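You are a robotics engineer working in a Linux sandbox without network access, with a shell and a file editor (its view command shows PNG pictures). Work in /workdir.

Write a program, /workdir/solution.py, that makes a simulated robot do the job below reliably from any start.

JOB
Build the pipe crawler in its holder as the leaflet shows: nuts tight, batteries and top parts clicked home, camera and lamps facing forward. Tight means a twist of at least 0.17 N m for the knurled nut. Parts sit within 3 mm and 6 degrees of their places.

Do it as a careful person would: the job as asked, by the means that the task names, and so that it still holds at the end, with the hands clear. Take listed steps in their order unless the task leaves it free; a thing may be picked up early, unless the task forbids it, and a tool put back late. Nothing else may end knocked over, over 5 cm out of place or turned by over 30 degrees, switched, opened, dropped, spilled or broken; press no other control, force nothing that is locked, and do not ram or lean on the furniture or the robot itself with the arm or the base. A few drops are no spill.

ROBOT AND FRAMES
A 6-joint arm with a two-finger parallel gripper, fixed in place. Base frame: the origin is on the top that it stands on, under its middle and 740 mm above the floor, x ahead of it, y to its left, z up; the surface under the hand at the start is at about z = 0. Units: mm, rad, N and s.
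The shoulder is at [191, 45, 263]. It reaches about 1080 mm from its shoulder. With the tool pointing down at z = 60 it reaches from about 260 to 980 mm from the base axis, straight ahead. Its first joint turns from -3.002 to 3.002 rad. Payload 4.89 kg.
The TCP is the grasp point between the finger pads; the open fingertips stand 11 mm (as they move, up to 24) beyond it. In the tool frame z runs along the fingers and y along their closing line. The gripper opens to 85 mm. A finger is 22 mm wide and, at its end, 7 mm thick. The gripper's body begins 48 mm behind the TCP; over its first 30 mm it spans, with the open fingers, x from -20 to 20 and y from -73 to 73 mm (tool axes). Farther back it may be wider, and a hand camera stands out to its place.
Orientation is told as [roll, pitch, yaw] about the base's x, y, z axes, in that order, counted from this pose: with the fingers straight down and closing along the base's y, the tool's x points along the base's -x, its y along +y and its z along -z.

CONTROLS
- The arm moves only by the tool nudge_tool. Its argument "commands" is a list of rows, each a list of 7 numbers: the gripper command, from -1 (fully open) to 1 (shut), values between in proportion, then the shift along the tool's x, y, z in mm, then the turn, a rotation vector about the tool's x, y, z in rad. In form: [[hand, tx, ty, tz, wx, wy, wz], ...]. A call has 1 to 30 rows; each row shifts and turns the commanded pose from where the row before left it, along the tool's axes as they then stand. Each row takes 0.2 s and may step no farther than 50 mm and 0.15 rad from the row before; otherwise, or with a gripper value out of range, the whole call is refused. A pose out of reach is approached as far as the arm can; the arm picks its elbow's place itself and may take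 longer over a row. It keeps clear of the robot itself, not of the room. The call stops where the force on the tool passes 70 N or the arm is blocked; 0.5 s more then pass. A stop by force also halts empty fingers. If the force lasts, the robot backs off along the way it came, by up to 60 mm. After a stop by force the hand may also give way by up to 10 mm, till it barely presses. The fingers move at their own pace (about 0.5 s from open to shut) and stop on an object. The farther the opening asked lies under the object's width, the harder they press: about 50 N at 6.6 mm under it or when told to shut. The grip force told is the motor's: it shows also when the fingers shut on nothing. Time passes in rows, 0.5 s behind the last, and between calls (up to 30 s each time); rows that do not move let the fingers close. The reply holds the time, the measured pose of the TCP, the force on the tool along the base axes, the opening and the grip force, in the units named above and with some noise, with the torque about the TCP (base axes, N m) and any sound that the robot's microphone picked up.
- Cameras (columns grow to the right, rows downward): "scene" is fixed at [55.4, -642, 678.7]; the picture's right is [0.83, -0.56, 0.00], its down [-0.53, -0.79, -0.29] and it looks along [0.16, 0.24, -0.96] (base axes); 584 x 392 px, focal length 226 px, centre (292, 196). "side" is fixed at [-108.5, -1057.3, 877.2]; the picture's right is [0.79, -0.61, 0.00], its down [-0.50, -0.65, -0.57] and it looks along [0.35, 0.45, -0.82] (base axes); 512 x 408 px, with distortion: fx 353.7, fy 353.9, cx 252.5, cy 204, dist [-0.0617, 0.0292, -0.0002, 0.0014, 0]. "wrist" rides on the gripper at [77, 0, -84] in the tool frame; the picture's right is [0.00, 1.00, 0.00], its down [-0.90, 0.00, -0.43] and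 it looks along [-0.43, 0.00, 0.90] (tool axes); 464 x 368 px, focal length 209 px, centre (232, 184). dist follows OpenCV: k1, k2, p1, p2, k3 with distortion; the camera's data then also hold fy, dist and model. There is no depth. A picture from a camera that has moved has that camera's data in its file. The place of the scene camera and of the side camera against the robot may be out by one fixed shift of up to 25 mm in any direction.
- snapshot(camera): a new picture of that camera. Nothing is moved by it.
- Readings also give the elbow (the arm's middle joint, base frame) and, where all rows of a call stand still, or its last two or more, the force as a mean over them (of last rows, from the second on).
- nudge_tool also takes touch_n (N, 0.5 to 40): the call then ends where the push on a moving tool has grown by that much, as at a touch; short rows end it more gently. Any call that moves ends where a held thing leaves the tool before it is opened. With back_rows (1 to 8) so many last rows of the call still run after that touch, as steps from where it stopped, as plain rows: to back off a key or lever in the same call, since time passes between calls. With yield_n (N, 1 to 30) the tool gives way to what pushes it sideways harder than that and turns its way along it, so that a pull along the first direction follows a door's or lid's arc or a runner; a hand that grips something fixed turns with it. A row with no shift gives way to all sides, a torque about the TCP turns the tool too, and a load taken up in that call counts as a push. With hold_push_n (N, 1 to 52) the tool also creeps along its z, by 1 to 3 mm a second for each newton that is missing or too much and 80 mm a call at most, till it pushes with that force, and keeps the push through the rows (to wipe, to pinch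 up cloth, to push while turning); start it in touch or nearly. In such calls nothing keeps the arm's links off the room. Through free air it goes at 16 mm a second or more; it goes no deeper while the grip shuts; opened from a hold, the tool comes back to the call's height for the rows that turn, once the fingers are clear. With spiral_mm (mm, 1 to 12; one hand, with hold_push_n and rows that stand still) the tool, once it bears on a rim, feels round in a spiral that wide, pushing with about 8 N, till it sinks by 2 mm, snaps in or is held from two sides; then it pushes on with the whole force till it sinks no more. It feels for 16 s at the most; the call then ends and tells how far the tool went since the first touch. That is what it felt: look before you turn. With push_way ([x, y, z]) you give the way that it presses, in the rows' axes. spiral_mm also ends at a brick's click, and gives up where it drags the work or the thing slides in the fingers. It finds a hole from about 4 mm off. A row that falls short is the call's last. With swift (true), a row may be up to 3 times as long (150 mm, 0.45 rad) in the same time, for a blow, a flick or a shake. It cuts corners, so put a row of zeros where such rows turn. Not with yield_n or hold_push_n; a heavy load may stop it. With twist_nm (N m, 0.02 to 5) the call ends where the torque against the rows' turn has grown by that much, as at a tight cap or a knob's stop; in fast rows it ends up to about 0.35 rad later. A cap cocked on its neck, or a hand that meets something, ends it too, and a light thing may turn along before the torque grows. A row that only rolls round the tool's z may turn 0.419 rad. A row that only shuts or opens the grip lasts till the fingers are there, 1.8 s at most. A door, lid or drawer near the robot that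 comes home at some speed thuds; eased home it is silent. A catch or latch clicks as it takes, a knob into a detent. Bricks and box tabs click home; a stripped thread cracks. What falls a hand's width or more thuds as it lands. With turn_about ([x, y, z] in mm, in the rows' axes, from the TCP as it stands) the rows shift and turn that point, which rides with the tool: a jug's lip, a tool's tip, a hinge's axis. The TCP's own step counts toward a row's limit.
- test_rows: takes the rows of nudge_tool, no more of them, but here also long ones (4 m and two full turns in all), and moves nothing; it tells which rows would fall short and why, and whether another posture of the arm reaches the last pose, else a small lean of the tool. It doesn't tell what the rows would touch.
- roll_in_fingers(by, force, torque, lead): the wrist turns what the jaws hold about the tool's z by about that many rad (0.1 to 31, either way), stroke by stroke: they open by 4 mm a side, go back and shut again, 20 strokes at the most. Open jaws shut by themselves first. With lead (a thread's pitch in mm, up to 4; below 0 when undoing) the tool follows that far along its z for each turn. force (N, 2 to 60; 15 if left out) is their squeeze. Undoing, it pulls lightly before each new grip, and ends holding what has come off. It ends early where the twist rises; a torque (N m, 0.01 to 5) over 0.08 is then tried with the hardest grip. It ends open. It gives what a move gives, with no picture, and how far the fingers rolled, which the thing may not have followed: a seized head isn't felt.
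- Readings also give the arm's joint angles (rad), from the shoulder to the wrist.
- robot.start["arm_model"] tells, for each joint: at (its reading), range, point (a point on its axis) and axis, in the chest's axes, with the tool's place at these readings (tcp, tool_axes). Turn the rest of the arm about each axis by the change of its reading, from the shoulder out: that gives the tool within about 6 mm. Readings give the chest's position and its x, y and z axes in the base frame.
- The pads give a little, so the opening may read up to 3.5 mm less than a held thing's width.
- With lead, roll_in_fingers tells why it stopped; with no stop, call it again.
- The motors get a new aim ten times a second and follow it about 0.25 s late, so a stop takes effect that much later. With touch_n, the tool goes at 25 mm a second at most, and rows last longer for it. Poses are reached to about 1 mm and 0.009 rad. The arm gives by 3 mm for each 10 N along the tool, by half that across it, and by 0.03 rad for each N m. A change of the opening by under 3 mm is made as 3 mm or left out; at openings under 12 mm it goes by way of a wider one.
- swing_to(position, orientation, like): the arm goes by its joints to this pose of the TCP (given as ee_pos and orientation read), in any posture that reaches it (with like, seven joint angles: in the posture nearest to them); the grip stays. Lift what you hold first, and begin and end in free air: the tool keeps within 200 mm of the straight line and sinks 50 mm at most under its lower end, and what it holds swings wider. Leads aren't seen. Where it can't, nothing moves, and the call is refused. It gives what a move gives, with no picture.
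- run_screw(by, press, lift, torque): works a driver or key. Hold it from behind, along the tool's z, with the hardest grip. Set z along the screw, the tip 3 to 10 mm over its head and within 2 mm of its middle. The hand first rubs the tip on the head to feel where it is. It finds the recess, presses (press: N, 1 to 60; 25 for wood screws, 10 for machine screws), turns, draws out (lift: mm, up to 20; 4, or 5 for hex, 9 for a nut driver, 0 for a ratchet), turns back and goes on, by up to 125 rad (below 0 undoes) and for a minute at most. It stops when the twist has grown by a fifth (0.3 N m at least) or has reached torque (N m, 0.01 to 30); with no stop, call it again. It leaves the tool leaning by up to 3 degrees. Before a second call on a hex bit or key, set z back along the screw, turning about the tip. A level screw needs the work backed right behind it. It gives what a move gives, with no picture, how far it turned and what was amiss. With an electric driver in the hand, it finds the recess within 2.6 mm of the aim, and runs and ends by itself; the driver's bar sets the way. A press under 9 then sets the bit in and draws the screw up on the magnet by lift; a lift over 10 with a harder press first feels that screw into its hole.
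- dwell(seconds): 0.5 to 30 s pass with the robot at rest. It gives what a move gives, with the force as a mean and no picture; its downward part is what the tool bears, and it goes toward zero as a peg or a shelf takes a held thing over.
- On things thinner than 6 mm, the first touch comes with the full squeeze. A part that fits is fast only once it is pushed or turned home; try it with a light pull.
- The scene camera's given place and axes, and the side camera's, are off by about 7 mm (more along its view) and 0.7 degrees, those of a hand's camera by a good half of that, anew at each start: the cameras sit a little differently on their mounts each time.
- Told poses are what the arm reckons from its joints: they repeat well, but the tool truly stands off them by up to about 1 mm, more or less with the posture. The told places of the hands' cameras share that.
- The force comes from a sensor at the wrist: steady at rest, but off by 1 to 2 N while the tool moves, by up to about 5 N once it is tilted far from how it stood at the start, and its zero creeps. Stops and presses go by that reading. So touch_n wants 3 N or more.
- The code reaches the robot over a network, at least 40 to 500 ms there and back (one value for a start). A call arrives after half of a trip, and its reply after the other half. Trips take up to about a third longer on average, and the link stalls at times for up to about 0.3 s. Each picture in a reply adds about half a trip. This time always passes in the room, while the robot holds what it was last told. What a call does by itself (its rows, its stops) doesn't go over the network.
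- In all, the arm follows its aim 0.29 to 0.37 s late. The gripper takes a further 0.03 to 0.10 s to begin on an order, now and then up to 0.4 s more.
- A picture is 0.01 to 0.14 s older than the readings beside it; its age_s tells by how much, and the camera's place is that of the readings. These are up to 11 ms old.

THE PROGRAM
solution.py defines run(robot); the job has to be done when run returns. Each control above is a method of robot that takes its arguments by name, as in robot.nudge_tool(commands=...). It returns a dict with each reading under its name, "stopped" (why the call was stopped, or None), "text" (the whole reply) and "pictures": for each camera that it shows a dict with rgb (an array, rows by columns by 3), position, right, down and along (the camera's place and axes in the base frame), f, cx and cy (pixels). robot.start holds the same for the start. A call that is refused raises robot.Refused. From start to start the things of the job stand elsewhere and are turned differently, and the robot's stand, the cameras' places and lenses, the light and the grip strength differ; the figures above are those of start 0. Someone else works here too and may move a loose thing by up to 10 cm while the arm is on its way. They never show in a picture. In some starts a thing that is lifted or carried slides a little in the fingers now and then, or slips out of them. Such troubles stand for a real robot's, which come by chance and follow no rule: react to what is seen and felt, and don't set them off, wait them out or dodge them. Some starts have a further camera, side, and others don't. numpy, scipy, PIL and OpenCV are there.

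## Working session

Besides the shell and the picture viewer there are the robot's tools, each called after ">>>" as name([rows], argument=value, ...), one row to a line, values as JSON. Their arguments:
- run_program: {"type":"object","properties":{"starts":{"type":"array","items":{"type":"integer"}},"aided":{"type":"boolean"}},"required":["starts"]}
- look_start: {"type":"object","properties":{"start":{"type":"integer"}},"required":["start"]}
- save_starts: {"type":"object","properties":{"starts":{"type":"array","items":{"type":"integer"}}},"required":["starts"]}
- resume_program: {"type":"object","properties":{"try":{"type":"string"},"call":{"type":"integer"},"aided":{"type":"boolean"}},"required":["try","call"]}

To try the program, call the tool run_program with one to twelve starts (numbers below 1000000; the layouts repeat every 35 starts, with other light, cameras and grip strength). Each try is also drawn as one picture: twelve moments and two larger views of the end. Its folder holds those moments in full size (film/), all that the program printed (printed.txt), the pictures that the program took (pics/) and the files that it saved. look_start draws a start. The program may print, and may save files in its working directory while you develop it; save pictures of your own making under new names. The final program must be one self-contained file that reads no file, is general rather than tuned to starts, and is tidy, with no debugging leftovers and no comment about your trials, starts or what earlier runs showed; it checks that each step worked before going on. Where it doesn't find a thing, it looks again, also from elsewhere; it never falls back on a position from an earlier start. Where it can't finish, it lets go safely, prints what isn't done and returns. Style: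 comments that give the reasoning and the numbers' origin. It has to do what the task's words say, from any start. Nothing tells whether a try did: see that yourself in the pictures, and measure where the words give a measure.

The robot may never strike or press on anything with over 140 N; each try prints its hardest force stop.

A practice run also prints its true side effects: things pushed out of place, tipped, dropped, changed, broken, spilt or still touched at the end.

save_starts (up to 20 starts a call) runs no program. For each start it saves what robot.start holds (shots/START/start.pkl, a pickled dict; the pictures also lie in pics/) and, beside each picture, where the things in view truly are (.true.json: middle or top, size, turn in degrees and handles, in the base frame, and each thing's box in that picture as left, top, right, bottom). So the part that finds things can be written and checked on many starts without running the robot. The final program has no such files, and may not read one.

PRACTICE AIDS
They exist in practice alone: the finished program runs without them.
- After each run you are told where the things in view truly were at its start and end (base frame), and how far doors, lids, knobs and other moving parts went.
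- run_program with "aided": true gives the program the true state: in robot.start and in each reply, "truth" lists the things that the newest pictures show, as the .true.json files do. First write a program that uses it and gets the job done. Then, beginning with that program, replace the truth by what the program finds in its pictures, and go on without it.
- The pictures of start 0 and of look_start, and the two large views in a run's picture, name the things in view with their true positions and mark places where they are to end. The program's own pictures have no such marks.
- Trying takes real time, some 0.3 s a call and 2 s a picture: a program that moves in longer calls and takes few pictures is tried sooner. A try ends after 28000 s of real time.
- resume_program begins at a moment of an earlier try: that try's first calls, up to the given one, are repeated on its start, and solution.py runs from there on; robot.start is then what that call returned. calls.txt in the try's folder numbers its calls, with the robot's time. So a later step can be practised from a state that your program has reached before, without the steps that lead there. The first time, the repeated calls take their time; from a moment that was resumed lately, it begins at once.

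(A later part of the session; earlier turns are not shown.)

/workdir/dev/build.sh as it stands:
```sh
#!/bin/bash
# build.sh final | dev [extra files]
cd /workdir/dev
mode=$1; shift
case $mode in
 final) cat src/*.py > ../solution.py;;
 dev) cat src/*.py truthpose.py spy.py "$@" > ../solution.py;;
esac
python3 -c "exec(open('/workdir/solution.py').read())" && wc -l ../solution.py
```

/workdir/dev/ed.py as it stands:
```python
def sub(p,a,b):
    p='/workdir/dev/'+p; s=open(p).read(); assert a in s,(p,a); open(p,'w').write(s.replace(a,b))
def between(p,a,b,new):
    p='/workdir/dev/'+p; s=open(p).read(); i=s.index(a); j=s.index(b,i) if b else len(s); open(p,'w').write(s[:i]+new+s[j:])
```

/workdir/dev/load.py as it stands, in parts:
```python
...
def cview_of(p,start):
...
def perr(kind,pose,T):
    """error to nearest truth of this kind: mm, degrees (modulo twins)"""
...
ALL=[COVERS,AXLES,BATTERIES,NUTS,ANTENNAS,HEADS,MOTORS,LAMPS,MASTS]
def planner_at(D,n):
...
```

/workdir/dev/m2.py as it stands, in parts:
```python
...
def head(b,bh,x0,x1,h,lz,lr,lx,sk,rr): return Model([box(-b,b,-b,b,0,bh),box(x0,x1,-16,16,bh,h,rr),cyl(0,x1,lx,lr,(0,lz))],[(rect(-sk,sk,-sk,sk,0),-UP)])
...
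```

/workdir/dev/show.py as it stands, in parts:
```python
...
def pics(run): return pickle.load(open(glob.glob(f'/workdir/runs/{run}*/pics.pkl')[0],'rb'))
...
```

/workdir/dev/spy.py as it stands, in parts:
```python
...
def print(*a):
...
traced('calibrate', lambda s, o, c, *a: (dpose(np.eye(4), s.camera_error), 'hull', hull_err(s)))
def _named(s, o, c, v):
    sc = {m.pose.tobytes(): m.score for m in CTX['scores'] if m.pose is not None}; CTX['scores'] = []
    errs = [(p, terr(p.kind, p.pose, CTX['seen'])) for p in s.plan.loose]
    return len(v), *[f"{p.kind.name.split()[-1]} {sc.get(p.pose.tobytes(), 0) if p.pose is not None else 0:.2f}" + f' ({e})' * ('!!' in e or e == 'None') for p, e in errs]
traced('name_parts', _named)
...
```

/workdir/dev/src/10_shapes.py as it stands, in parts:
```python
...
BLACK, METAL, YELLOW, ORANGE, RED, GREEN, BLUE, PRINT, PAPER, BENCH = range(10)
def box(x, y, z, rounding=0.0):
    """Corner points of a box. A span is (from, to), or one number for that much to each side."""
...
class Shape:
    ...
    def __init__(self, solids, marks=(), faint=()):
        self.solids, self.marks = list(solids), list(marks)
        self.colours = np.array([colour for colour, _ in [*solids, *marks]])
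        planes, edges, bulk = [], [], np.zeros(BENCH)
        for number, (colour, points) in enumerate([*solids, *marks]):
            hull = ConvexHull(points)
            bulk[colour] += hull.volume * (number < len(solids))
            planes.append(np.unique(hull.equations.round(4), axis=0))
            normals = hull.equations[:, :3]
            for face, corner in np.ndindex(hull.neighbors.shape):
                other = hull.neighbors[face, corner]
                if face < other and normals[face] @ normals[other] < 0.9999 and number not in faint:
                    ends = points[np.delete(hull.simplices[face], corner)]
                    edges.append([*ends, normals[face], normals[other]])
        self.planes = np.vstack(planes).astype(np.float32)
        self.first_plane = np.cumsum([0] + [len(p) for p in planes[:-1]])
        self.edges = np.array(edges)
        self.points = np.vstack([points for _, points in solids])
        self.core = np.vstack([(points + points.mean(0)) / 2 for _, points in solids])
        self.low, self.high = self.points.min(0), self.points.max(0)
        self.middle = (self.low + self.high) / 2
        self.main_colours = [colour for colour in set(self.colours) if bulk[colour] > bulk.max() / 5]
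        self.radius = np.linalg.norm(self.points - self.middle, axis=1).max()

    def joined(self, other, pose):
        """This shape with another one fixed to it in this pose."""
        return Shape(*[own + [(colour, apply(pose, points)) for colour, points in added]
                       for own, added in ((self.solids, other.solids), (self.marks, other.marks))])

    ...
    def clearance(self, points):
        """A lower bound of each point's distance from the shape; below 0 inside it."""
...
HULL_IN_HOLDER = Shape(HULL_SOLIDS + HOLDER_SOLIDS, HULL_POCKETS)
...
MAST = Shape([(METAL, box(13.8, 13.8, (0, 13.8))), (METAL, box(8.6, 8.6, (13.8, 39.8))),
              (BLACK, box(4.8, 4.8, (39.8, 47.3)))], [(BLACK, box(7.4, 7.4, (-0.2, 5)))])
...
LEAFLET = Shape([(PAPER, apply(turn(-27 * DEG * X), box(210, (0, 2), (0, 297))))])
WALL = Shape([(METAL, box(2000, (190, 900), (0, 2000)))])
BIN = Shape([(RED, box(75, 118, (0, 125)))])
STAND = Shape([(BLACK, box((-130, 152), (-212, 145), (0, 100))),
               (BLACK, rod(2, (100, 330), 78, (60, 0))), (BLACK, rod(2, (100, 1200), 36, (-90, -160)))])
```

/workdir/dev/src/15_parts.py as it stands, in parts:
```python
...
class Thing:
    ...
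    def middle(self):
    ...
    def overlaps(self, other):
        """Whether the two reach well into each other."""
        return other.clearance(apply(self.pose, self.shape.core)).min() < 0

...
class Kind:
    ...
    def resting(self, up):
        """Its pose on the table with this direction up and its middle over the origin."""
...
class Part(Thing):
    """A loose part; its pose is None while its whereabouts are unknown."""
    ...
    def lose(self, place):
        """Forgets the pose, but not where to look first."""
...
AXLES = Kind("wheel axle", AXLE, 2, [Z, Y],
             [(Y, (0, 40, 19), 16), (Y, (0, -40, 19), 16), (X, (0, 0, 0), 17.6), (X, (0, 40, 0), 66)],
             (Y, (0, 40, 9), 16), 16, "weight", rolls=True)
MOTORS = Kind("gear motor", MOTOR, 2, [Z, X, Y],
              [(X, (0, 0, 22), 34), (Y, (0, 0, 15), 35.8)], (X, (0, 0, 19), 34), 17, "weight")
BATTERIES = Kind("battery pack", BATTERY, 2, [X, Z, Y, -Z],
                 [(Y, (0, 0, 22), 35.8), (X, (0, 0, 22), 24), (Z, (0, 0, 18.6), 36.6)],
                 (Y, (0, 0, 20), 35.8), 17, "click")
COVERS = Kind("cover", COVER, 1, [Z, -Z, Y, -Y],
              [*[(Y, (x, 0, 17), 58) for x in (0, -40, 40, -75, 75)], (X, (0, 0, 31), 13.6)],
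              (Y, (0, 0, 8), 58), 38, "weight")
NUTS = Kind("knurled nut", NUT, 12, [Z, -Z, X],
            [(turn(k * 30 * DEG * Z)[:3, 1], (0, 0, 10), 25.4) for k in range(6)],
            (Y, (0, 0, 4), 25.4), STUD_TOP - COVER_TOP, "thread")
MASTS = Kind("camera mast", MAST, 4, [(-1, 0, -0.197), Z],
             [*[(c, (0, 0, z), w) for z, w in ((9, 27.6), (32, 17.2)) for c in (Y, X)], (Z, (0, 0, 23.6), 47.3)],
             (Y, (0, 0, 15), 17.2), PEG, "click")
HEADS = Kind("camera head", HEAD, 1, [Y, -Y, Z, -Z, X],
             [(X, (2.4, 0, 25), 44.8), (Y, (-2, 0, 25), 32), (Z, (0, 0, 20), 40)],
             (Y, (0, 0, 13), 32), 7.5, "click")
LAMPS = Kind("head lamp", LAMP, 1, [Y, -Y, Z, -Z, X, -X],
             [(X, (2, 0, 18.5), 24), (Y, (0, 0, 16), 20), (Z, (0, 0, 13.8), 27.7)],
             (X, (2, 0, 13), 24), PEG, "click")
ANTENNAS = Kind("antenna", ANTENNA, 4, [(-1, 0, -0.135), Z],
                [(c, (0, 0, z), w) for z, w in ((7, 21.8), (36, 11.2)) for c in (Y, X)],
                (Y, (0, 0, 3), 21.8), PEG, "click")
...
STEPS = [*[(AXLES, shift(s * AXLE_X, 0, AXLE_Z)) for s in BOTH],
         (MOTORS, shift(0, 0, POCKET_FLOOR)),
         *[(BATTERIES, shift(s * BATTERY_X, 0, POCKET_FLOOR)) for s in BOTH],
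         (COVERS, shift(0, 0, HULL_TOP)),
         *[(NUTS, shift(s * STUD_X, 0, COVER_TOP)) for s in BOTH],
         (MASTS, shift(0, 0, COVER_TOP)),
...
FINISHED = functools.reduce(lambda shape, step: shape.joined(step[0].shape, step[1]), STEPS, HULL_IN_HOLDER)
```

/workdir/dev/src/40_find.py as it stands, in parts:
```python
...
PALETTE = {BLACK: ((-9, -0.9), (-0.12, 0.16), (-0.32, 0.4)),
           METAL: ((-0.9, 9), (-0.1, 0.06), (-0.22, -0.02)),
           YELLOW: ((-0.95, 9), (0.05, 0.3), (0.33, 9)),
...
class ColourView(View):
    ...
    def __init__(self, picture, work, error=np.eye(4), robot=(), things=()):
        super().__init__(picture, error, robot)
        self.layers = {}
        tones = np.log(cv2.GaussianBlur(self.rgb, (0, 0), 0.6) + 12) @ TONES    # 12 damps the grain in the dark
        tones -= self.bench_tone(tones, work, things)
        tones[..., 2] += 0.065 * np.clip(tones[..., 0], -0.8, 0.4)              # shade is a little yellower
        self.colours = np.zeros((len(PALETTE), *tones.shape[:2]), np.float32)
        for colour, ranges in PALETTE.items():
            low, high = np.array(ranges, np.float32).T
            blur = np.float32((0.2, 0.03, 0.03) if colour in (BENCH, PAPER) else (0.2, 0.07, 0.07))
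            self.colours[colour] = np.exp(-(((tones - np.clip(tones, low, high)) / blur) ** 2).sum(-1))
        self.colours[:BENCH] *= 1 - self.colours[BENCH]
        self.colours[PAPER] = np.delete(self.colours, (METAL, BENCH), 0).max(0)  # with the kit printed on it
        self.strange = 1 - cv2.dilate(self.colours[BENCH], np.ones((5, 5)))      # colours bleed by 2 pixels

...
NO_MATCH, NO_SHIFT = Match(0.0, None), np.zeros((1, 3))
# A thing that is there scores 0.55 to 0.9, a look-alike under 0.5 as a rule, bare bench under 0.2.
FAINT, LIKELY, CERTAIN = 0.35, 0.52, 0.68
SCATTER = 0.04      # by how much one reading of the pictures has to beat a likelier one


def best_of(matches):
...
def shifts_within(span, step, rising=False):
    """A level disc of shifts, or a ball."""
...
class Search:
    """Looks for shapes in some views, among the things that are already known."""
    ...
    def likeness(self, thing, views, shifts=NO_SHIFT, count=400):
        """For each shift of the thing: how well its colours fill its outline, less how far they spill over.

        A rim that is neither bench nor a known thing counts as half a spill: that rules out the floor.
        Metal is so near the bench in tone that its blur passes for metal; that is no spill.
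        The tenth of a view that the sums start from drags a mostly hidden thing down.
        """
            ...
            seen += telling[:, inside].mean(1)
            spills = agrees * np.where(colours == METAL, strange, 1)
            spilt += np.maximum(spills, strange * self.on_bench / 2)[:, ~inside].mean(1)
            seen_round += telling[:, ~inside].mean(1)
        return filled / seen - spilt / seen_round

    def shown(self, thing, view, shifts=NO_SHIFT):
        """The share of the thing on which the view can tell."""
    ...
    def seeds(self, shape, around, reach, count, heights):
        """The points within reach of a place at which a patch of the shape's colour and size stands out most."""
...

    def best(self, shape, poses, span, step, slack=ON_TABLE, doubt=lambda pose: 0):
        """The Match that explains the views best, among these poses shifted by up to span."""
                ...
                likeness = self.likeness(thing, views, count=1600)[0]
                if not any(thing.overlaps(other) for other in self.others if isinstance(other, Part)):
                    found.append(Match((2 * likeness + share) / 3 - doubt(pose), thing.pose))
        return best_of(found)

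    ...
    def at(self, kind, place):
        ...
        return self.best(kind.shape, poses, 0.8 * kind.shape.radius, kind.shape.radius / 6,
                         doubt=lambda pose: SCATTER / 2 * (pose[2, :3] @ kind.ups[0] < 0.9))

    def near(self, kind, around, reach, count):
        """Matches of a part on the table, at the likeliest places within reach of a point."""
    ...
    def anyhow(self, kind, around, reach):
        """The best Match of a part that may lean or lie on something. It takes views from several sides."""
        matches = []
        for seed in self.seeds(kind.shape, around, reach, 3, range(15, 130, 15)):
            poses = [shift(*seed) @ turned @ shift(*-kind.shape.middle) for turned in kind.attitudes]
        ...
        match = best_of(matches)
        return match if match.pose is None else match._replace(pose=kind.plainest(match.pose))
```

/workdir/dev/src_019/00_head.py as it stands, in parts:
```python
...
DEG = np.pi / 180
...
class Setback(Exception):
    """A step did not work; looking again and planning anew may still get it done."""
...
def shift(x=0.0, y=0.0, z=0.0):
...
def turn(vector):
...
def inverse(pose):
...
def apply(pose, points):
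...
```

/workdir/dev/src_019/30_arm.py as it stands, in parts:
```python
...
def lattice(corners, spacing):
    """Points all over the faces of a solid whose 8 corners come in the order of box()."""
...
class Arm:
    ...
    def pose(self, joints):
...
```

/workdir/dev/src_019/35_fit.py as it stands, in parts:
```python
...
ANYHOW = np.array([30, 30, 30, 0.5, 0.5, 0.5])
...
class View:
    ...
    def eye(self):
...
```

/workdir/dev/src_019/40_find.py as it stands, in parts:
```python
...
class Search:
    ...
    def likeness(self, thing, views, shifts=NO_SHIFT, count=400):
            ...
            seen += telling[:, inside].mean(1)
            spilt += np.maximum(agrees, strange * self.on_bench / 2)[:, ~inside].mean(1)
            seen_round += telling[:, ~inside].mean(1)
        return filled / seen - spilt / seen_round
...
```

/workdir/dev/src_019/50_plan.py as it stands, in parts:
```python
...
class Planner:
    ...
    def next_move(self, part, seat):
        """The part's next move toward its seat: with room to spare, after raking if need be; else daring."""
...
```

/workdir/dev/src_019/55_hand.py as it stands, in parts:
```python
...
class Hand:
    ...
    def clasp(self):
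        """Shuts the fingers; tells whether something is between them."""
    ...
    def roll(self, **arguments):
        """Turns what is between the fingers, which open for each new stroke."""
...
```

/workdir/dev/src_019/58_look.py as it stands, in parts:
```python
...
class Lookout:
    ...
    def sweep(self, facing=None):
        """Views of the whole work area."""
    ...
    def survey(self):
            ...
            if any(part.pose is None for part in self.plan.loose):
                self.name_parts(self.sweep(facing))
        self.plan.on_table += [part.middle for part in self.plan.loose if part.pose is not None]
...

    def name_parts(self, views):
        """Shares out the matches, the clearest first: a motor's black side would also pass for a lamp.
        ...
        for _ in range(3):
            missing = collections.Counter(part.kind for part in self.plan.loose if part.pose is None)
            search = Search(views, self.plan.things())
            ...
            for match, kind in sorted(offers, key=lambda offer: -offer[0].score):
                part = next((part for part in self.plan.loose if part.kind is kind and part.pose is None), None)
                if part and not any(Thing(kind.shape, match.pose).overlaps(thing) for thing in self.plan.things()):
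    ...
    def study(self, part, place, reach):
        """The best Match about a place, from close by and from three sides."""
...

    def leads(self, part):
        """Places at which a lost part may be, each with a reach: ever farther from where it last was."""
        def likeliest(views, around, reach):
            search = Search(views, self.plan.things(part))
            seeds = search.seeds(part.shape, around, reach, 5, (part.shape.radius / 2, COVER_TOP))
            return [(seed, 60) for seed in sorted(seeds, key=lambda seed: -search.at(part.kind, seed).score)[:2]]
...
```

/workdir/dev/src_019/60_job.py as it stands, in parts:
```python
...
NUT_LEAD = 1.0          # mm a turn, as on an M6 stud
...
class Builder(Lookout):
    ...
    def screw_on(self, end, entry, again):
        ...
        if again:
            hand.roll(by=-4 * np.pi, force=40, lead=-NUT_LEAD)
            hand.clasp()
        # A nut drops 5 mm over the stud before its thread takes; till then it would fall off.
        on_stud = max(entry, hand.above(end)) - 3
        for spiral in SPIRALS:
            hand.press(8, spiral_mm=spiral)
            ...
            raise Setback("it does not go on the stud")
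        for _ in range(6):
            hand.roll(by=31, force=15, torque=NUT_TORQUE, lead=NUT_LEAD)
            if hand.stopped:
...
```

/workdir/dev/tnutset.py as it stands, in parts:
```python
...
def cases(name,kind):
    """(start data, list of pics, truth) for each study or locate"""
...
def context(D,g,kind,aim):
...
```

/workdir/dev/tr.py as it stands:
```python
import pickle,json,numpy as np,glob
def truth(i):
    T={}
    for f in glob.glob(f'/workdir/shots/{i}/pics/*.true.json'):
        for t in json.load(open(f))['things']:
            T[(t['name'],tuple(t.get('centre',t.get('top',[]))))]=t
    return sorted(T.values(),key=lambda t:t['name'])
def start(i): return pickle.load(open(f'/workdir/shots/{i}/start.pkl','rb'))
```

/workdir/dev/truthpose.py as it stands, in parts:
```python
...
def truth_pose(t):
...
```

```bash
cd /workdir/dev; ./py <<'EOF'
from ed import *
sub('src/40_find.py','''        Metal is so near the bench in tone that its blur passes for metal; that is no spill.
''','')
sub('src/40_find.py','''            spills = agrees * np.where(colours == METAL, strange, 1)
            spilt += np.maximum(spills, strange * self.on_bench / 2)[:, ~inside].mean(1)
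''','''            spilt += np.maximum(agrees, strange * self.on_bench / 2)[:, ~inside].mean(1)
''')
EOF
rm -rf src_a src_b; cp -r src src_a; cp -r src src_b; ./py <<'EOF'
from ed import *
sub('src_a/40_find.py','''        self.colours[PAPER] = ''','''        self.colours[METAL] = np.minimum(self.colours[METAL], 1 - cv2.dilate(self.colours[BENCH], np.ones((3, 3))))
        self.colours[PAPER] = ''')
sub('src_b/40_find.py','''(-0.1, 0.06), (-0.22, -0.02)),''','''(-0.1, 0.06), (-0.22, -0.09)),''')
sub('src_b/40_find.py','''(0.2, 0.03, 0.03) if colour in (BENCH, PAPER)''','''(0.2, 0.03, 0.03) if colour in (BENCH, PAPER) else (0.2,0.07,0.04) if colour==METAL''')
EOF
(OMP_NUM_THREADS=1 python3 tsurvey.py src_a > /tmp/s_a.txt 2>&1 &  OMP_NUM_THREADS=1 python3 tsurvey.py src_b > /tmp/s_b.txt 2>&1; wait); paste <(cut -d'|' -f1,2 /tmp/s_old.txt) <(cut -d' ' -f2- /tmp/s_a.txt| cut -d'|' -f1,2) <(cut -d' ' -f2- /tmp/s_b.txt| cut -d'|' -f1,2)
```

```text
013_start101 mast 0.63 / 0.34 | motor 0.64 / 0.40 	mast 0.62 / 0.35 | motor 0.59 / 0.39 	mast 0.64 / 0.36 | motor  / 0.40 
013_start103 mast 0.48 / 0.42 | motor 0.64 / 0.35 	mast 0.41 / 0.38 | motor 0.59 / 0.40 	mast 0.48 / 0.41 | motor 0.60 / 0.34 
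013_start104 mast 0.62 / 0.35 | motor 0.77 / 0.36 	mast 0.60 / 0.43 | motor 0.74 / 0.35 	mast 0.59 / 0.35 | motor 0.76 / 0.36 
013_start105 mast 0.60 / 0.35 | motor 0.65 / 0.37 	mast 0.55 / 0.34 | motor 0.63 / 0.39 	mast 0.59 / 0.34 | motor 0.64 / 0.36 
013_start106 mast 0.64 / 0.39 | motor 0.64 / 0.32 	mast 0.61 / 0.34 | motor  / 0.30 	mast 0.63 / 0.32 | motor 0.62 / 0.31 
014_start108 mast 0.64 / 0.37 | motor 0.80 / 0.47 	mast 0.60 / 0.38 | motor 0.77 / 0.41 	mast 0.64 / 0.38 | motor 0.79 / 0.43 
014_start113 mast 0.59 / 0.44 | motor 0.65 / 0.36 	mast 0.55 / 0.35 | motor 0.61 / 0.32 	mast 0.59 / 0.39 | motor 0.63 / 0.35 
015_start141 mast 0.57 / 0.33 | motor 0.58 / 0.31 	mast 0.53 / 0.32 | motor  / 0.39 	mast 0.56 / 0.32 | motor  / 0.39 
015_start145 mast 0.61 / 0.38 | motor 0.75 / 0.34 	mast 0.57 / 0.31 | motor 0.70 / 0.35 	mast 0.57 / 0.33 | motor 0.73 / 0.35 
015_start147 mast 0.64 / 0.30 | motor 0.73 / 0.37 	mast 0.57 / 0.30 | motor 0.69 / 0.32 	mast 0.63 / 0.30 | motor 0.72 / 0.36 
015_start149 mast 0.58 / 0.40 | motor 0.69 / 0.35 	mast 0.52 / 0.36 | motor 0.64 / 0.31 	mast 0.56 / 0.37 | motor 0.67 / 0.32 
015_start150 mast 0.58 / 0.41 | motor 0.71 / 0.33 	mast 0.54 / 0.44 | motor 0.66 / 0.33 	mast 0.53 / 0.41 | motor 0.69 / 0.33 
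015_start152 mast 0.59 / 0.37 | motor 0.65 / 0.37 	mast 0.52 / 0.34 | motor 0.60 / 0.34 	mast 0.58 / 0.36 | motor 0.63 / 0.36 
015_start162 mast 0.59 / 0.39 | motor 0.77 / 0.32 	mast 0.60 / 0.38 | motor 0.76 / 0.29 	mast 0.60 / 0.39 | motor 0.77 / 0.31 
015_start164 mast 0.61 / 0.36 | motor 0.63 / 0.32 	mast 0.56 / 0.32 | motor 0.58 / 0.39 	mast 0.60 / 0.35 | motor 0.58 / 0.32 
015_start172 mast 0.61 / 0.35 | motor 0.68 / 0.33 	mast 0.63 / 0.34 | motor 0.63 / 0.32 	mast 0.59 / 0.34 | motor 0.65 / 0.31 
015_start173 mast 0.47 / 0.39 | motor 0.67 / 0.32 	mast 0.43 / 0.35 | motor 0.62 / 0.33 	mast 0.48 / 0.38 | motor 0.64 / 0.33 
015_start174 mast 0.61 / 0.35 | motor 0.72 / 0.35 	mast 0.55 / 0.35 | motor 0.69 / 0.34 	mast 0.59 / 0.35 | motor 0.71 / 0.33 
016_start185 mast 0.48 / 0.41 | motor 0.64 / 0.30 	mast 0.51 / 0.42 | motor 0.60 / 0.29 	mast 0.43 / 0.42 | motor 0.63 / 0.29 
016_start187 mast 0.62 / 0.33 | motor 0.70 / 0.38 	mast 0.58 / 0.31 | motor  / 0.37 	mast 0.63 / 0.34 | motor  / 0.36 
016_start191 mast 0.68 / 0.49 | motor 0.72 / 0.37 	mast 0.63 / 0.49 | motor 0.67 / 0.46 	mast  / 0.48 | motor 0.70 / 0.44 
016_start194 mast 0.62 / 0.37 | motor 0.73 / 0.35 	mast 0.56 / 0.36 | motor 0.70 / 0.33 	mast 0.59 / 0.36 | motor 0.71 / 0.35 
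018_start217 mast 0.62 / 0.34 | motor 0.72 / 0.32 	mast 0.57 / 0.32 | motor 0.68 / 0.31 	mast 0.63 / 0.33 | motor 0.71 / 0.32 
019_start220 mast 0.61 / 0.42 | motor 0.71 / 0.36 	mast 0.55 / 0.43 | motor 0.66 / 0.35 	mast 0.57 / 0.43 | motor 0.69 / 0.36 
019_start221 mast 0.54 / 0.37 | motor 0.70 / 0.30 	mast 0.44 / 0.39 | motor 0.65 / 0.35 	mast 0.49 / 0.29 | motor 0.68 / 0.30 
019_start222 mast 0.61 / 0.38 | motor 0.70 / 0.36 	mast 0.54 / 0.34 | motor 0.65 / 0.35 	mast 0.60 / 0.37 | motor 0.68 / 0.35 
019_start223 mast 0.64 / 0.35 | motor 0.62 / 0.37 	mast 0.66 / 0.31 | motor 0.61 / 0.44 	mast 0.67 / 0.37 | motor 0.61 / 0.40 
019_start224 mast 0.61 / 0.38 | motor  / 0.45 	mast 0.64 / 0.33 | motor  / 0.44 	mast 0.63 / 0.38 | motor  / 0.44 
019_start225 mast 0.62 / 0.33 | motor 0.65 / 0.40 	mast 0.63 / 0.28 | motor 0.60 / 0.38 	mast 0.64 / 0.36 | motor 0.63 / 0.40 
```

```bash
cd /workdir/dev; rm -rf src_a src_b; ./py <<'EOF'
from ed import *
between('src/10_shapes.py','''        planes, edges, bulk = [], [], np.zeros(BENCH)''','''            planes.append(''','''        planes, edges, volumes = [], [], []
        for number, (_, points) in enumerate([*solids, *marks]):
            hull = ConvexHull(points)
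            volumes.append(hull.volume * (number < len(solids)))
''')
sub('src/10_shapes.py','''        self.core = np.vstack([(points + points.mean(0)) / 2 for _, points in solids])
''','')
sub('src/10_shapes.py','''        self.main_colours = [colour for colour in set(self.colours) if bulk[colour] > bulk.max() / 5]
        self.radius = np.linalg.norm(self.points - self.middle, axis=1).max()
''','''        self.radius = np.linalg.norm(self.points - self.middle, axis=1).max()
        bulk = np.bincount(self.colours, volumes)
        self.main_colours = np.flatnonzero(bulk > bulk.max() / 5)
        self.core = np.vstack([(points + points.mean(0)) / 2 for (_, points), volume in zip(solids, volumes)
                               if volume > max(volumes) / 5])
''')
sub('src/15_parts.py','''        """Whether the two reach well into each other."""''','''        """Whether the other thing reaches halfway into the bulk of this one."""''')
sub('src/40_find.py','''                if not any(thing.overlaps(other) for other in self.others if isinstance(other, Part)):
''','''                if self.fits_in(thing) and (slack is not ANYHOW or self.bears(thing)):
''')
sub('src/40_find.py','''    def best(self, shape,''','''    def fits_in(self, thing):
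        return not any(thing.overlaps(other) for other in self.others if isinstance(other, Part))

    def bears(self, thing):
        """Whether the table or a known thing holds it up, to within the 5 mm that a fit may be out."""
        lowest = apply(thing.pose, thing.shape.points)[:, 2].min()
        skin = apply(thing.pose, lattice(box(*zip(thing.shape.low, thing.shape.high)), 6))
        return lowest > -5 and (lowest < 5 or any(other.clearance(skin).min() < 5 for other in self.others))

    def best(self, shape,''')
sub('src/40_find.py','''doubt=lambda pose: SCATTER / 2 * (pose''','''doubt=lambda pose: 0.75 * SCATTER * (pose''')
sub('src/60_job.py','''            hand.roll(by=-4 * np.pi, force=40, lead=-NUT_LEAD)
            hand.clasp()
''','''            hand.roll(by=-4 * np.pi, force=40, lead=-NUT_LEAD)
            came_off = "come off" in hand.stopped
            if not hand.clasp() or came_off:
                raise Setback("its thread has not taken")
''')
sub('src/60_job.py','''        for _ in range(6):
            hand.roll(by=31''','''        for _ in range(4):      # a call makes some three turns, and the stud has room for ten
            hand.roll(by=31''')
EOF
sed -n 20,55p src/10_shapes.py
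cat > tstudy.py <<'EOF'
# offline: the whole study() on every three-view group of run 019
from tnutset import *
names=dict(nut=NUTS,mast=MASTS,axle=AXLES,lamp=LAMPS,motor=MOTORS,head=HEADS,pack=BATTERIES,antenna=ANTENNAS)
for name in sys.argv[1:]:
    kind=names[name]
    for st,D,g,t,aim in cases(name,kind):
        if len(g)<2: continue
        S=context(D,g,kind,aim); p=g[-1]; away=p['ee'][2,3]
        reach=110 if away>200 else 60; place=p['ee'][:3,3]+p['ee'][:3,2]*(70+reach)
        m=best_of(S.near(kind,place,reach,2)); l=S.anyhow(kind,place,reach) if m.score<CERTAIN else NO_MATCH
        T=[x for q in g for x in q['truth'] or []]
        def d(m):
            if m.pose is None: return 'none'
            e,_,tt=perr(kind,m.pose,T); return f"{m.score:.2f} e{e:.0f} tilt {np.arccos(m.pose[2,2].clip(-1,1))/DEG:.0f}/{tt and tt['tilt']} z{apply(m.pose,kind.shape.middle)[2]:.0f}"
        print(name,st,g[0]['n'],'THERE' if t else '-',d(m),'|',d(l),flush=True)
EOF
(OMP_NUM_THREADS=1 python3 tstudy.py mast > /tmp/a.txt 2>&1 & OMP_NUM_THREADS=1 python3 tstudy.py nut axle > /tmp/b.txt 2>&1; wait); cat /tmp/a.txt /tmp/b.txt
```

```text
    circle = np.c_[np.cos(angles), np.sin(angles)]
    return np.vstack([np.insert(circle * r + at, axis, level, axis=1)
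                      for level, r in zip(span, (radius, end_radius or radius))])


class Shape:
    """A union of convex solids, each given as (colour, corner points).

    Marks (holes, pockets, print) are solids that stand 0.2 mm proud of the face that bears them:
    so they show their outline and colour like any other solid. They are no obstacles.
    Solids whose numbers are given as faint stand against their own colour; no edge is expected of them.
    """

    def __init__(self, solids, marks=(), faint=()):
        self.solids, self.marks = list(solids), list(marks)
        self.colours = np.array([colour for colour, _ in [*solids, *marks]])
        planes, edges, volumes = [], [], []
        for number, (_, points) in enumerate([*solids, *marks]):
            hull = ConvexHull(points)
            volumes.append(hull.volume * (number < len(solids)))
            planes.append(np.unique(hull.equations.round(4), axis=0))
            normals = hull.equations[:, :3]
            for face, corner in np.ndindex(hull.neighbors.shape):
                other = hull.neighbors[face, corner]
                if face < other and normals[face] @ normals[other] < 0.9999 and number not in faint:
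                    ends = points[np.delete(hull.simplices[face], corner)]
                    edges.append([*ends, normals[face], normals[other]])
        self.planes = np.vstack(planes).astype(np.float32)
        self.first_plane = np.cumsum([0] + [len(p) for p in planes[:-1]])
        self.edges = np.array(edges)
        self.points = np.vstack([points for _, points in solids])
        self.low, self.high = self.points.min(0), self.points.max(0)
        self.middle = (self.low + self.high) / 2
        self.radius = np.linalg.norm(self.points - self.middle, axis=1).max()
        bulk = np.bincount(self.colours, volumes)
        self.main_colours = np.flatnonzero(bulk > bulk.max() / 5)
Still running in the background as job /tmp/bash_jobs.1000/a6be80afcd53 (pid 2116).
```

```bash
sleep 120; cat /tmp/a.txt /tmp/b.txt
```

```text
mast 220 335 - 0.54 e999 tilt 101/None z12 | 0.55 e999 tilt 102/None z12
mast 220 342 - 0.27 e999 tilt 101/None z12 | 0.50 e999 tilt 117/None z57
mast 220 359 - 0.59 e999 tilt 101/None z12 | 0.56 e999 tilt 104/None z13
mast 221 374 - 0.58 e999 tilt 101/None z12 | 0.57 e999 tilt 103/None z12
mast 221 396 - 0.58 e999 tilt 101/None z12 | 0.59 e999 tilt 101/None z13
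mast 221 425 - 0.63 e999 tilt 101/None z12 | 0.64 e999 tilt 101/None z12
mast 221 442 - 0.62 e999 tilt 101/None z12 | 0.57 e999 tilt 102/None z14
mast 222 387 THERE 0.60 e1 tilt 101/101 z12 | 0.58 e1 tilt 101/101 z12
mast 222 410 THERE 0.64 e1 tilt 101/101 z12 | 0.64 e1 tilt 101/101 z12
mast 223 331 - 0.65 e999 tilt 101/None z12 | 0.59 e999 tilt 99/None z14
mast 223 353 - 0.63 e999 tilt 101/None z12 | 0.64 e999 tilt 101/None z12
mast 224 374 - 0.31 e105 tilt 0/101 z24 | 0.24 e110 tilt 39/101 z36
mast 224 380 - 0.17 e263 tilt 101/101 z12 | 0.15 e268 tilt 34/101 z27
mast 224 386 - 0.30 e185 tilt 101/101 z12 | 0.32 e209 tilt 96/101 z68
mast 224 403 - 0.31 e103 tilt 0/101 z24 | 0.29 e112 tilt 27/101 z32
mast 224 410 - 0.19 e162 tilt 101/101 z12 | 0.51 e203 tilt 42/101 z55
mast 224 416 - 0.31 e184 tilt 101/101 z12 | 0.53 e214 tilt 45/101 z63
mast 224 432 - 0.31 e106 tilt 0/101 z24 | 0.33 e104 tilt 2/101 z19
mast 224 438 - 0.21 e177 tilt 100/101 z12 | 0.28 e191 tilt 75/101 z70
mast 224 445 - 0.31 e186 tilt 101/101 z12 | 0.32 e212 tilt 45/101 z77
mast 224 452 - 0.40 e181 tilt 101/101 z12 | 0.43 e213 tilt 130/101 z103
mast 224 464 - 0.32 e104 tilt 0/101 z24 | 0.34 e104 tilt 10/101 z22
mast 224 471 THERE none | 0.40 e22 tilt 81/101 z34
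mast 224 477 - 0.30 e184 tilt 101/101 z12 | 0.48 e195 tilt 58/101 z59
mast 224 483 - 0.40 e89 tilt 101/101 z12 | 0.54 e199 tilt 122/101 z78
mast 225 352 THERE 0.46 e1 tilt 0/0 z24 | 0.43 e2 tilt 2/0 z24
mast 225 359 THERE 0.41 e2 tilt 0/0 z24 | 0.39 e5 tilt 27/0 z27
mast 225 366 - 0.36 e320 tilt 101/0 z12 | 0.34 e341 tilt 77/0 z66
mast 225 378 - 0.25 e280 tilt 101/0 z12 | 0.51 e310 tilt 58/0 z76
mast 225 384 - 0.33 e292 tilt 101/0 z12 | 0.51 e293 tilt 127/0 z66
mast 225 391 - 0.34 e322 tilt 101/0 z12 | 0.34 e317 tilt 71/0 z20
mast 225 398 - 0.37 e315 tilt 101/0 z12 | 0.39 e315 tilt 109/0 z16
nut 220 46 THERE 0.81 e1 tilt 0/0 z7 | none
nut 220 68 - 0.79 e999 tilt 180/None z7 | none
nut 220 521 THERE 0.67 e2 tilt 90/90 z12 | 0.74 e1 tilt 94/90 z12
nut 221 53 THERE 0.84 e1 tilt 0/0 z8 | none
nut 221 75 - 0.78 e999 tilt 180/None z8 | none
nut 221 635 THERE 0.70 e2 tilt 90/90 z12 | none
nut 221 657 THERE 0.79 e2 tilt 180/180 z8 | none
nut 222 52 - 0.80 e999 tilt 180/None z8 | none
nut 222 75 THERE 0.73 e2 tilt 90/90 z12 | none
nut 222 584 THERE 0.81 e1 tilt 0/0 z7 | none
nut 222 607 THERE 0.69 e2 tilt 90/90 z12 | none
nut 223 52 THERE 0.76 e2 tilt 180/180 z7 | none
nut 223 68 - 0.75 e999 tilt 180/None z8 | none
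nut 223 659 THERE 0.69 e1 tilt 90/90 z13 | none
nut 223 676 THERE 0.65 e2 tilt 90/90 z13 | 0.72 e2 tilt 92/90 z11
nut 224 66 THERE 0.85 e1 tilt 0/0 z7 | none
nut 224 89 THERE 0.81 e1 tilt 180/180 z8 | none
nut 224 672 - 0.81 e999 tilt 180/None z8 | none
nut 224 694 THERE 0.85 e1 tilt 0/0 z7 | none
nut 225 66 THERE 0.76 e2 tilt 0/0 z7 | none
nut 225 88 THERE 0.74 e2 tilt 180/180 z8 | none
nut 225 541 THERE 0.72 e2 tilt 180/180 z8 | none
nut 225 556 THERE 0.74 e2 tilt 180/180 z8 | none
axle 220 474 - 0.71 e999 tilt 90/None z48 | none
axle 220 496 - 0.76 e999 tilt 0/None z33 | none
axle 221 564 - 0.72 e999 tilt 90/None z48 | none
axle 221 587 - 0.72 e999 tilt 90/None z49 | none
axle 222 526 THERE 0.76 e1 tilt 0/163 z33 | none
axle 222 548 THERE 0.77 e1 tilt 90/90 z49 | none
axle 223 490 - 0.71 e999 tilt 0/None z33 | none
axle 223 496 - 0.71 e999 tilt 0/None z33 | none
axle 223 502 - 0.14 e999 tilt 0/None z33 | 0.16 e999 tilt 4/None z33
axle 223 508 - 0.11 e999 tilt 0/None z33 | none
axle 223 529 - none | none
axle 223 551 - none | none
axle 223 567 - none | none
axle 223 573 - 0.73 e999 tilt 0/None z33 | none
axle 223 580 - none | none
axle 223 586 - none | none
axle 223 607 - none | none
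axle 223 613 - none | none
axle 223 636 - none | none
axle 224 603 THERE 0.79 e1 tilt 90/90 z49 | none
axle 224 626 THERE 0.79 e1 tilt 90/90 z49 | none
axle 225 478 THERE 0.29 e81 tilt 0/104 z33 | 0.43 e11 tilt 10/104 z43
axle 225 484 THERE 0.72 e1 tilt 0/104 z33 | none
axle 225 506 THERE 0.69 e2 tilt 90/90 z48 | none
axle 225 523 THERE 0.69 e2 tilt 0/90 z33 | none
```

```bash
cd /workdir/dev; ./py <<'EOF'
from tnutset import *
for st,D,g,t,aim in cases('mast',MASTS):
    if st=='224' and g[0]['n']==471:
        S=context(D,g,MASTS,aim); th=Thing(MAST,truth_pose(t))
        for o in S.others:
            if isinstance(o,Part) and np.linalg.norm(o.middle-th.middle)<120: print(o.kind.name,o.middle,th.middle,th.overlaps(o),terr if 0 else perr(o.kind,o.pose,[x for q in g for x in q['truth']])[:2])
EOF
cat > tfalse.py <<'EOF'
# false matches on the finished crawler
from load import *
for run in sys.argv[1:]:
    D=pics(run); g=[p for p in D['pics'] if p['name']=='inspect'][-3:]
    if not g: continue
    p=g[-1]; things=[Thing(STAND,np.eye(4))]+[Thing(sh,q) for sh,q in zip((LEAFLET,WALL,BIN),p['fixed'][1:])]+[Thing(FINISHED,p['crawler'])]
    S=Search([cview_of(q,D['start']) for q in g],things); out=[]
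    for kind in (MASTS,LAMPS,MOTORS):
        place=apply(p['crawler'],np.array([0,0,44.]))
        m=best_of(S.near(kind,place,130,2)); l=S.anyhow(kind,place,130)
        out.append(f"{kind.name} {m.score:.2f} {l.score:.2f} {None if l.pose is None else apply(inverse(p['crawler'])@l.pose,kind.shape.middle).round()}")
    print(run,' | '.join(out),flush=True)
EOF
(OMP_NUM_THREADS=1 timeout 500 python3 tfalse.py 016_start185 016_start187 014_start108 & OMP_NUM_THREADS=1 timeout 500 python3 tfalse.py 016_start191 016_start194 014_start113; wait)
```

```text
antenna [ 481.84 -447.28    8.78] [ 484. -448.   12.] True (np.float64(53.52275598892481), np.float64(19.27156175119767))
head lamp [ 518.81 -387.68   13.8 ] [ 484. -448.   12.] False (np.float64(38.530991896085794), np.float64(4.831852337501878))
016_start191 camera mast 0.19 0.21 [65. 51. 31.] | head lamp 0.33 0.30 [-7. 24. 44.] | gear motor 0.27 0.33 [74. 42. 33.]
016_start185 camera mast 0.30 0.26 [98. -1. 93.] | head lamp 0.38 0.43 [ 57. -36.  57.] | gear motor 0.34 0.35 [68. 36. 23.]
016_start194 camera mast 0.26 0.23 [ 21. -48.  32.] | head lamp 0.41 0.44 [-65.  48.  13.] | gear motor 0.31 0.34 [-63.  35.  40.]
016_start187 camera mast 0.22 0.23 [66. 57. 25.] | head lamp 0.40 0.46 [-59.  55.  25.] | gear motor 0.38 0.48 [70. 45. 40.]
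014_start113 camera mast 0.30 0.29 [ 11. -49.  24.] | head lamp 0.35 0.43 [98. 18. 67.] | gear motor 0.35 0.00 None
014_start108 camera mast 0.25 0.21 [64. 38. 34.] | head lamp 0.45 0.48 [-62.  51.  15.] | gear motor 0.44 0.47 [-62.  47.  22.]
```

```bash
cd /workdir/dev; ./py <<'EOF'
from ed import *
between('src/40_find.py','''        matches = []
        for seed in self.seeds(kind.shape, around, reach, 3''','''        return match if match.pose is None''','''        shape, centred = kind.shape, shift(*-kind.shape.middle)
        match = best_of(self.best(shape, shift(*seed) @ kind.attitudes @ centred, 0.6 * shape.radius, shape.radius / 5, ANYHOW)
                        for seed in self.seeds(shape, around, reach, 3, range(15, 130, 15)))
        if match.pose is not None:
            # A half turn leaves most outlines nearly as they are. What fell upright seldom ends on its head.
            flips = [match.pose @ inverse(centred) @ turn(np.pi * axis) @ centred for axis in (0 * X, X, Y, Z)]
            match = self.best(shape, flips, 8, 2, ANYHOW, doubt=lambda pose: UNUSUAL * (pose[2, 2] < -0.5))
''')
sub('src/40_find.py','doubt=lambda pose: 0.75 * SCATTER * (pose','doubt=lambda pose: UNUSUAL * (pose')
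sub('src/40_find.py','''has to beat a likelier one
''','''has to beat a likelier one
UNUSUAL = 0.03      # what a reading loses for an unlikely side up; three views tell a nut's sides apart by 0.06
''')
sub('src/58_look.py','''        def likeliest(views, around, reach):
''','''        def likeliest(views, around, reach):
            self.follow_others(views, part)
''')
sub('src/58_look.py','''    def leads(self, part):''','''    def follow_others(self, views, lost):
        """A part that falls may knock others away. Those that no longer show in their places are sought anew."""
        moved = []
        for part in self.plan.loose:
            if part.pose is not None:
                search = Search(views, self.plan.things(part))
                seeing = [view for view in views if search.shown(part, view) > 0.7]
                if seeing and search.likeness(part, seeing, shifts_within(8, 2)).max() < ABSENT:
                    part.lose(part.middle)
                    moved.append(part)
        self.name_parts(views, moved)

    def leads(self, part):''')
sub('src/58_look.py','self.follow_others(views, part)','self.follow_others(views)')
sub('src/58_look.py','def follow_others(self, views, lost):','def follow_others(self, views):')
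sub('src/58_look.py','def name_parts(self, views):','def name_parts(self, views, parts):')
sub('src/58_look.py','collections.Counter(part.kind for part in self.plan.loose if part.pose is None)','collections.Counter(part.kind for part in parts if part.pose is None)')
sub('src/58_look.py','next((part for part in self.plan.loose if part.kind is kind and part.pose is None), None)','next((part for part in parts if part.kind is kind and part.pose is None), None)')
sub('src/58_look.py','self.name_parts(self.sweep(facing))','self.name_parts(self.sweep(facing), self.plan.loose)')
sub('src/40_find.py','FAINT, LIKELY, CERTAIN = 0.35, 0.52, 0.68','ABSENT, FAINT, LIKELY, CERTAIN = 0.12, 0.35, 0.52, 0.68')
sub('src/15_parts.py','''COVER, 1, [Z, -Z, Y, -Y],''','''COVER, 1, [Z, -Z, Y, -Y, X, -X],''')
sub('spy.py','def _named(s, o, c, v):','def _named(s, o, c, v, parts):\n    if not parts: return ()')
sub('spy.py','for p in s.plan.loose]\n    return len(v)','for p in parts]\n    return len(v)')
EOF
cat > tfollow.py <<'EOF'
# likeness of known parts in the views of leads(): true-still vs moved
from load import *
K={k.name:k for k in ALL}
for f in sorted(glob.glob('/workdir/runs/01[4689]*/pics.pkl')+glob.glob('/workdir/runs/015*/pics.pkl')):
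    try: D=pickle.load(open(f,'rb'))
    except Exception: continue
    ps=[p for p in D['pics'] if p['name'].startswith('find ') and '/' not in p['name'] and p['truth']]
    out=[]
    for p in ps[:8]:
        things=[Thing(STAND,np.eye(4))]+[Thing(sh,q) for sh,q in zip((LEAFLET,WALL,BIN),p['fixed'][1:])]
        cr=Thing(HULL_IN_HOLDER,p['crawler'])
        for k,seat in STEPS[:p['seated']]: cr.shape=cr.shape.joined(k.shape,seat)
        loose=[Part(K[a],b) for a,b in p['loose'] if b is not None]; v=cview_of(p,D['start'])
        for part in loose:
            S=Search([v],things+[cr]+[x for x in loose if x is not part])
            if S.shown(part,v)>0.7:
                l=S.likeness(part,[v],shifts_within(8,2)).max(); e=perr(part.kind,part.pose,p['truth'])[0]
                if l<0.25: out.append(f"{part.kind.name.split()[-1]} {l:.2f} e{e:.0f} d{np.linalg.norm(part.middle-v.eye):.0f}")
    print(f.split('/')[3],len(ps),out,flush=True)
EOF
timeout 550 python3 tfollow.py
```

```text
014_start108 2 []
014_start113 0 []
015_start141 0 []
015_start145 0 []
015_start147 0 []
015_start149 2 []
015_start150 0 []
015_start152 2 []
015_start162 2 []
015_start164 0 []
015_start172 0 []
015_start173 2 []
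015_start174 0 []
016_start185 2 []
016_start187 0 []
016_start191 0 []
016_start194 2 []
018_start217 2 []
019_start220 0 []
019_start221 0 []
019_start222 0 []
019_start223 0 []
019_start224 0 []
019_start225 0 []
```

```bash
cd /workdir/dev; cat > tfollow2.py <<'EOF'
from load import *
K={k.name:k for k in ALL}; L=collections.defaultdict(list); E=collections.defaultdict(list)
for f in sorted(glob.glob('/workdir/runs/01[5689]*/pics.pkl')):
    try: D=pickle.load(open(f,'rb'))
    except Exception: continue
    ps=D['pics']; k0=max((i for i,p in enumerate(ps) if 'calibrate' in p['name']),default=None)
    if k0 is None: continue
    g=[p for p in ps[k0+1:k0+9] if p['name']=='']; q=next((p for p in ps if p['loose'] and all(b is not None for a,b in p['loose'])),None)
    if q is None: continue
    for p in g[::2]:
        things=[Thing(STAND,np.eye(4))]+[Thing(sh,x) for sh,x in zip((LEAFLET,WALL,BIN),p['fixed'][1:])]+[Thing(HULL_IN_HOLDER,p['crawler'])]
        loose=[Part(K[a],b) for a,b in q['loose']]; v=cview_of(p,D['start'])
        for part in loose:
            S=Search([v],things+[x for x in loose if x is not part])
            if S.shown(part,v)>0.7: L[part.kind.name].append((S.likeness(part,[v],shifts_within(8,2)).max(),np.linalg.norm(part.middle-v.eye)))
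            ghost=Part(part.kind,shift(60,-50)@part.pose); S=Search([v],things+loose)
            if S.shown(ghost,v)>0.7: E[part.kind.name].append(S.likeness(ghost,[v],shifts_within(8,2)).max())
for k,a in L.items():
    a=np.array(sorted(a)); print(k,len(a),a[:5].T.round(2).tolist(),'ghost',np.percentile(E[k],[50,90,98]).round(2))
EOF
timeout 570 python3 tfollow2.py
```

```text
gear motor 16 [[0.45, 0.52, 0.54, 0.55, 0.57], [302.26, 324.8, 321.67, 350.2, 379.43]] ghost [-0.05 -0.01  0.05]
battery pack 46 [[0.21, 0.25, 0.3, 0.3, 0.43], [330.8, 350.46, 309.28, 304.23, 299.05]] ghost [-0.05 -0.05 -0.05]
knurled nut 53 [[0.54, 0.54, 0.57, 0.58, 0.58], [563.07, 443.22, 562.92, 628.07, 463.81]] ghost [-0.05 -0.05 -0.05]
antenna 24 [[0.62, 0.65, 0.65, 0.66, 0.67], [380.47, 375.43, 409.69, 303.74, 444.97]] ghost [-0.05 -0.05 -0.05]
head lamp 57 [[0.52, 0.53, 0.54, 0.54, 0.54], [303.89, 484.31, 502.25, 512.49, 343.99]] ghost [-0.05 -0.05 -0.04]
wheel axle 25 [[0.6, 0.62, 0.63, 0.66, 0.66], [289.72, 291.09, 386.67, 349.08, 352.66]] ghost [-0.05 -0.04 -0.02]
cover 14 [[0.74, 0.75, 0.75, 0.76, 0.77], [368.08, 366.27, 360.62, 471.41, 362.88]] ghost [-0.05 -0.05 -0.05]
camera mast 21 [[0.22, 0.39, 0.4, 0.4, 0.41], [583.05, 401.54, 390.36, 376.41, 397.13]] ghost [-0.05 -0.04 -0.03]
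camera head 25 [[0.61, 0.61, 0.65, 0.65, 0.66], [466.95, 544.52, 381.67, 493.57, 332.83]] ghost [-0.05 -0.05 -0.05]
```

```bash
cd /workdir/dev; sed -i 's/CERTAIN = 0.12,/CERTAIN = 0.08,/' src/40_find.py; cat > tcoverflip.py <<'EOF'
from load import *
for run in sys.argv[1:]:
    D=pics(run); n=next(p['n'] for p in D['pics'] if p['name']=='locate cover')
    for up in (-Z,Y):
        P,p=planner_at(D,n); part=next(x for x in P.loose if x.kind is COVERS); seat=STEPS[5][1]
        yaw=np.arctan2(part.pose[1,0],part.pose[0,0]); part.pose=shift(*part.middle[:2])@turn(yaw*Z)@COVERS.resting(up); out=[]; t0=time.process_time()
        for k in range(5):
            m=P.next_move(part,seat)
            if m is None: out.append('NONE'); break
            out.append(('seat' if m.seat is not None else 'rake' if m.raked else f"up {m.target[2,:3].round()} x{m.grasp.tool[0,3]:.0f}")+' D'*P.daring)
            if m.seat is not None: break
            part.pose=m.target
        print(run,up,out,f"{time.process_time()-t0:.0f}s",flush=True)
EOF
(OMP_NUM_THREADS=1 timeout 550 python3 tcoverflip.py 016_start185 016_start187 014_start108 & OMP_NUM_THREADS=1 timeout 550 python3 tcoverflip.py 016_start191 016_start194 014_start113; wait)
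```

```text
016_start191 [-0. -0. -1.] ['up [1. 0. 0.] x5', 'up [0. 0. 1.] x6', 'seat'] 1s
016_start185 [-0. -0. -1.] ['up [1. 0. 0.] x5', 'up [0. 0. 1.] x82', 'seat'] 2s
016_start191 [0. 1. 0.] ['NONE'] 3s
016_start194 [-0. -0. -1.] ['up [1. 0. 0.] x5', 'up [0. 0. 1.] x82', 'seat'] 1s
016_start185 [0. 1. 0.] ['NONE'] 3s
016_start187 [-0. -0. -1.] ['up [1. 0. 0.] x3', 'up [0. 0. 1.] x6', 'seat'] 2s
016_start194 [0. 1. 0.] ['NONE'] 4s
014_start113 [-0. -0. -1.] ['up [-1.  0.  0.] x-5', 'up [0. 0. 1.] x-6', 'seat'] 1s
014_start113 [0. 1. 0.] ['NONE'] 3s
016_start187 [0. 1. 0.] ['NONE'] 11s
014_start108 [-0. -0. -1.] ['up [1. 0. 0.] x5', 'up [0. 0. 1.] x82', 'seat'] 3s
014_start108 [0. 1. 0.] ['NONE'] 6s
```

```bash
cd /workdir/dev; (OMP_NUM_THREADS=1 timeout 560 python3 tplan.py "range(0,35,2)" 3 > /tmp/a.txt 2>&1 & OMP_NUM_THREADS=1 timeout 560 python3 tplan.py "range(1,35,2)" 3 > /tmp/b.txt 2>&1; wait); cat /tmp/a.txt /tmp/b.txt | cut -c1-150 | head -50; ./build.sh final; rm -f log.txt ../log.txt
```

```text
0 17.7s 1213211123323 []
2 no hull
4 17.7s 1112221122232 []
6 14.6s 1212211223323 []
8 no hull
10 16.1s 1113211232333 ['daring head lamp']
12 20.8s 1213312132333 ['ROUTE antenna']
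14 7.5s 1222211122222 ['aside battery pack True']
16 no hull
18 15.1s 1113312132323 ['aside knurled nut True']
20 12.1s 1112221123323 ['aside gear motor True']
22 9.3s 1112211132323 ['aside battery pack True']
24 no hull
26 22.5s 1112211132332 []
28 7.7s 1212211123222 []
30 no hull
32 6.6s 1113211132322 []
34 11.0s 1213312122232 []
1 15.5s 1112311133332 ['aside battery pack True']
3 12.2s 1113211122223 ['aside wheel axle True']
5 no hull
7 no hull
9 no hull
11 11.6s 1113211132322 []
13 19.6s 1112211223332 ['aside antenna True']
15 15.6s 1213311122223 []
17 no hull
19 no hull
21 12.9s 1112311123332 []
23 21.9s 1112311132332 []
25 11.3s 1112212233323 []
27 12.0s 1112222232322 []
29 no hull
31 no hull
33 20.3s 1122311222222 []
1825 ../solution.py
```

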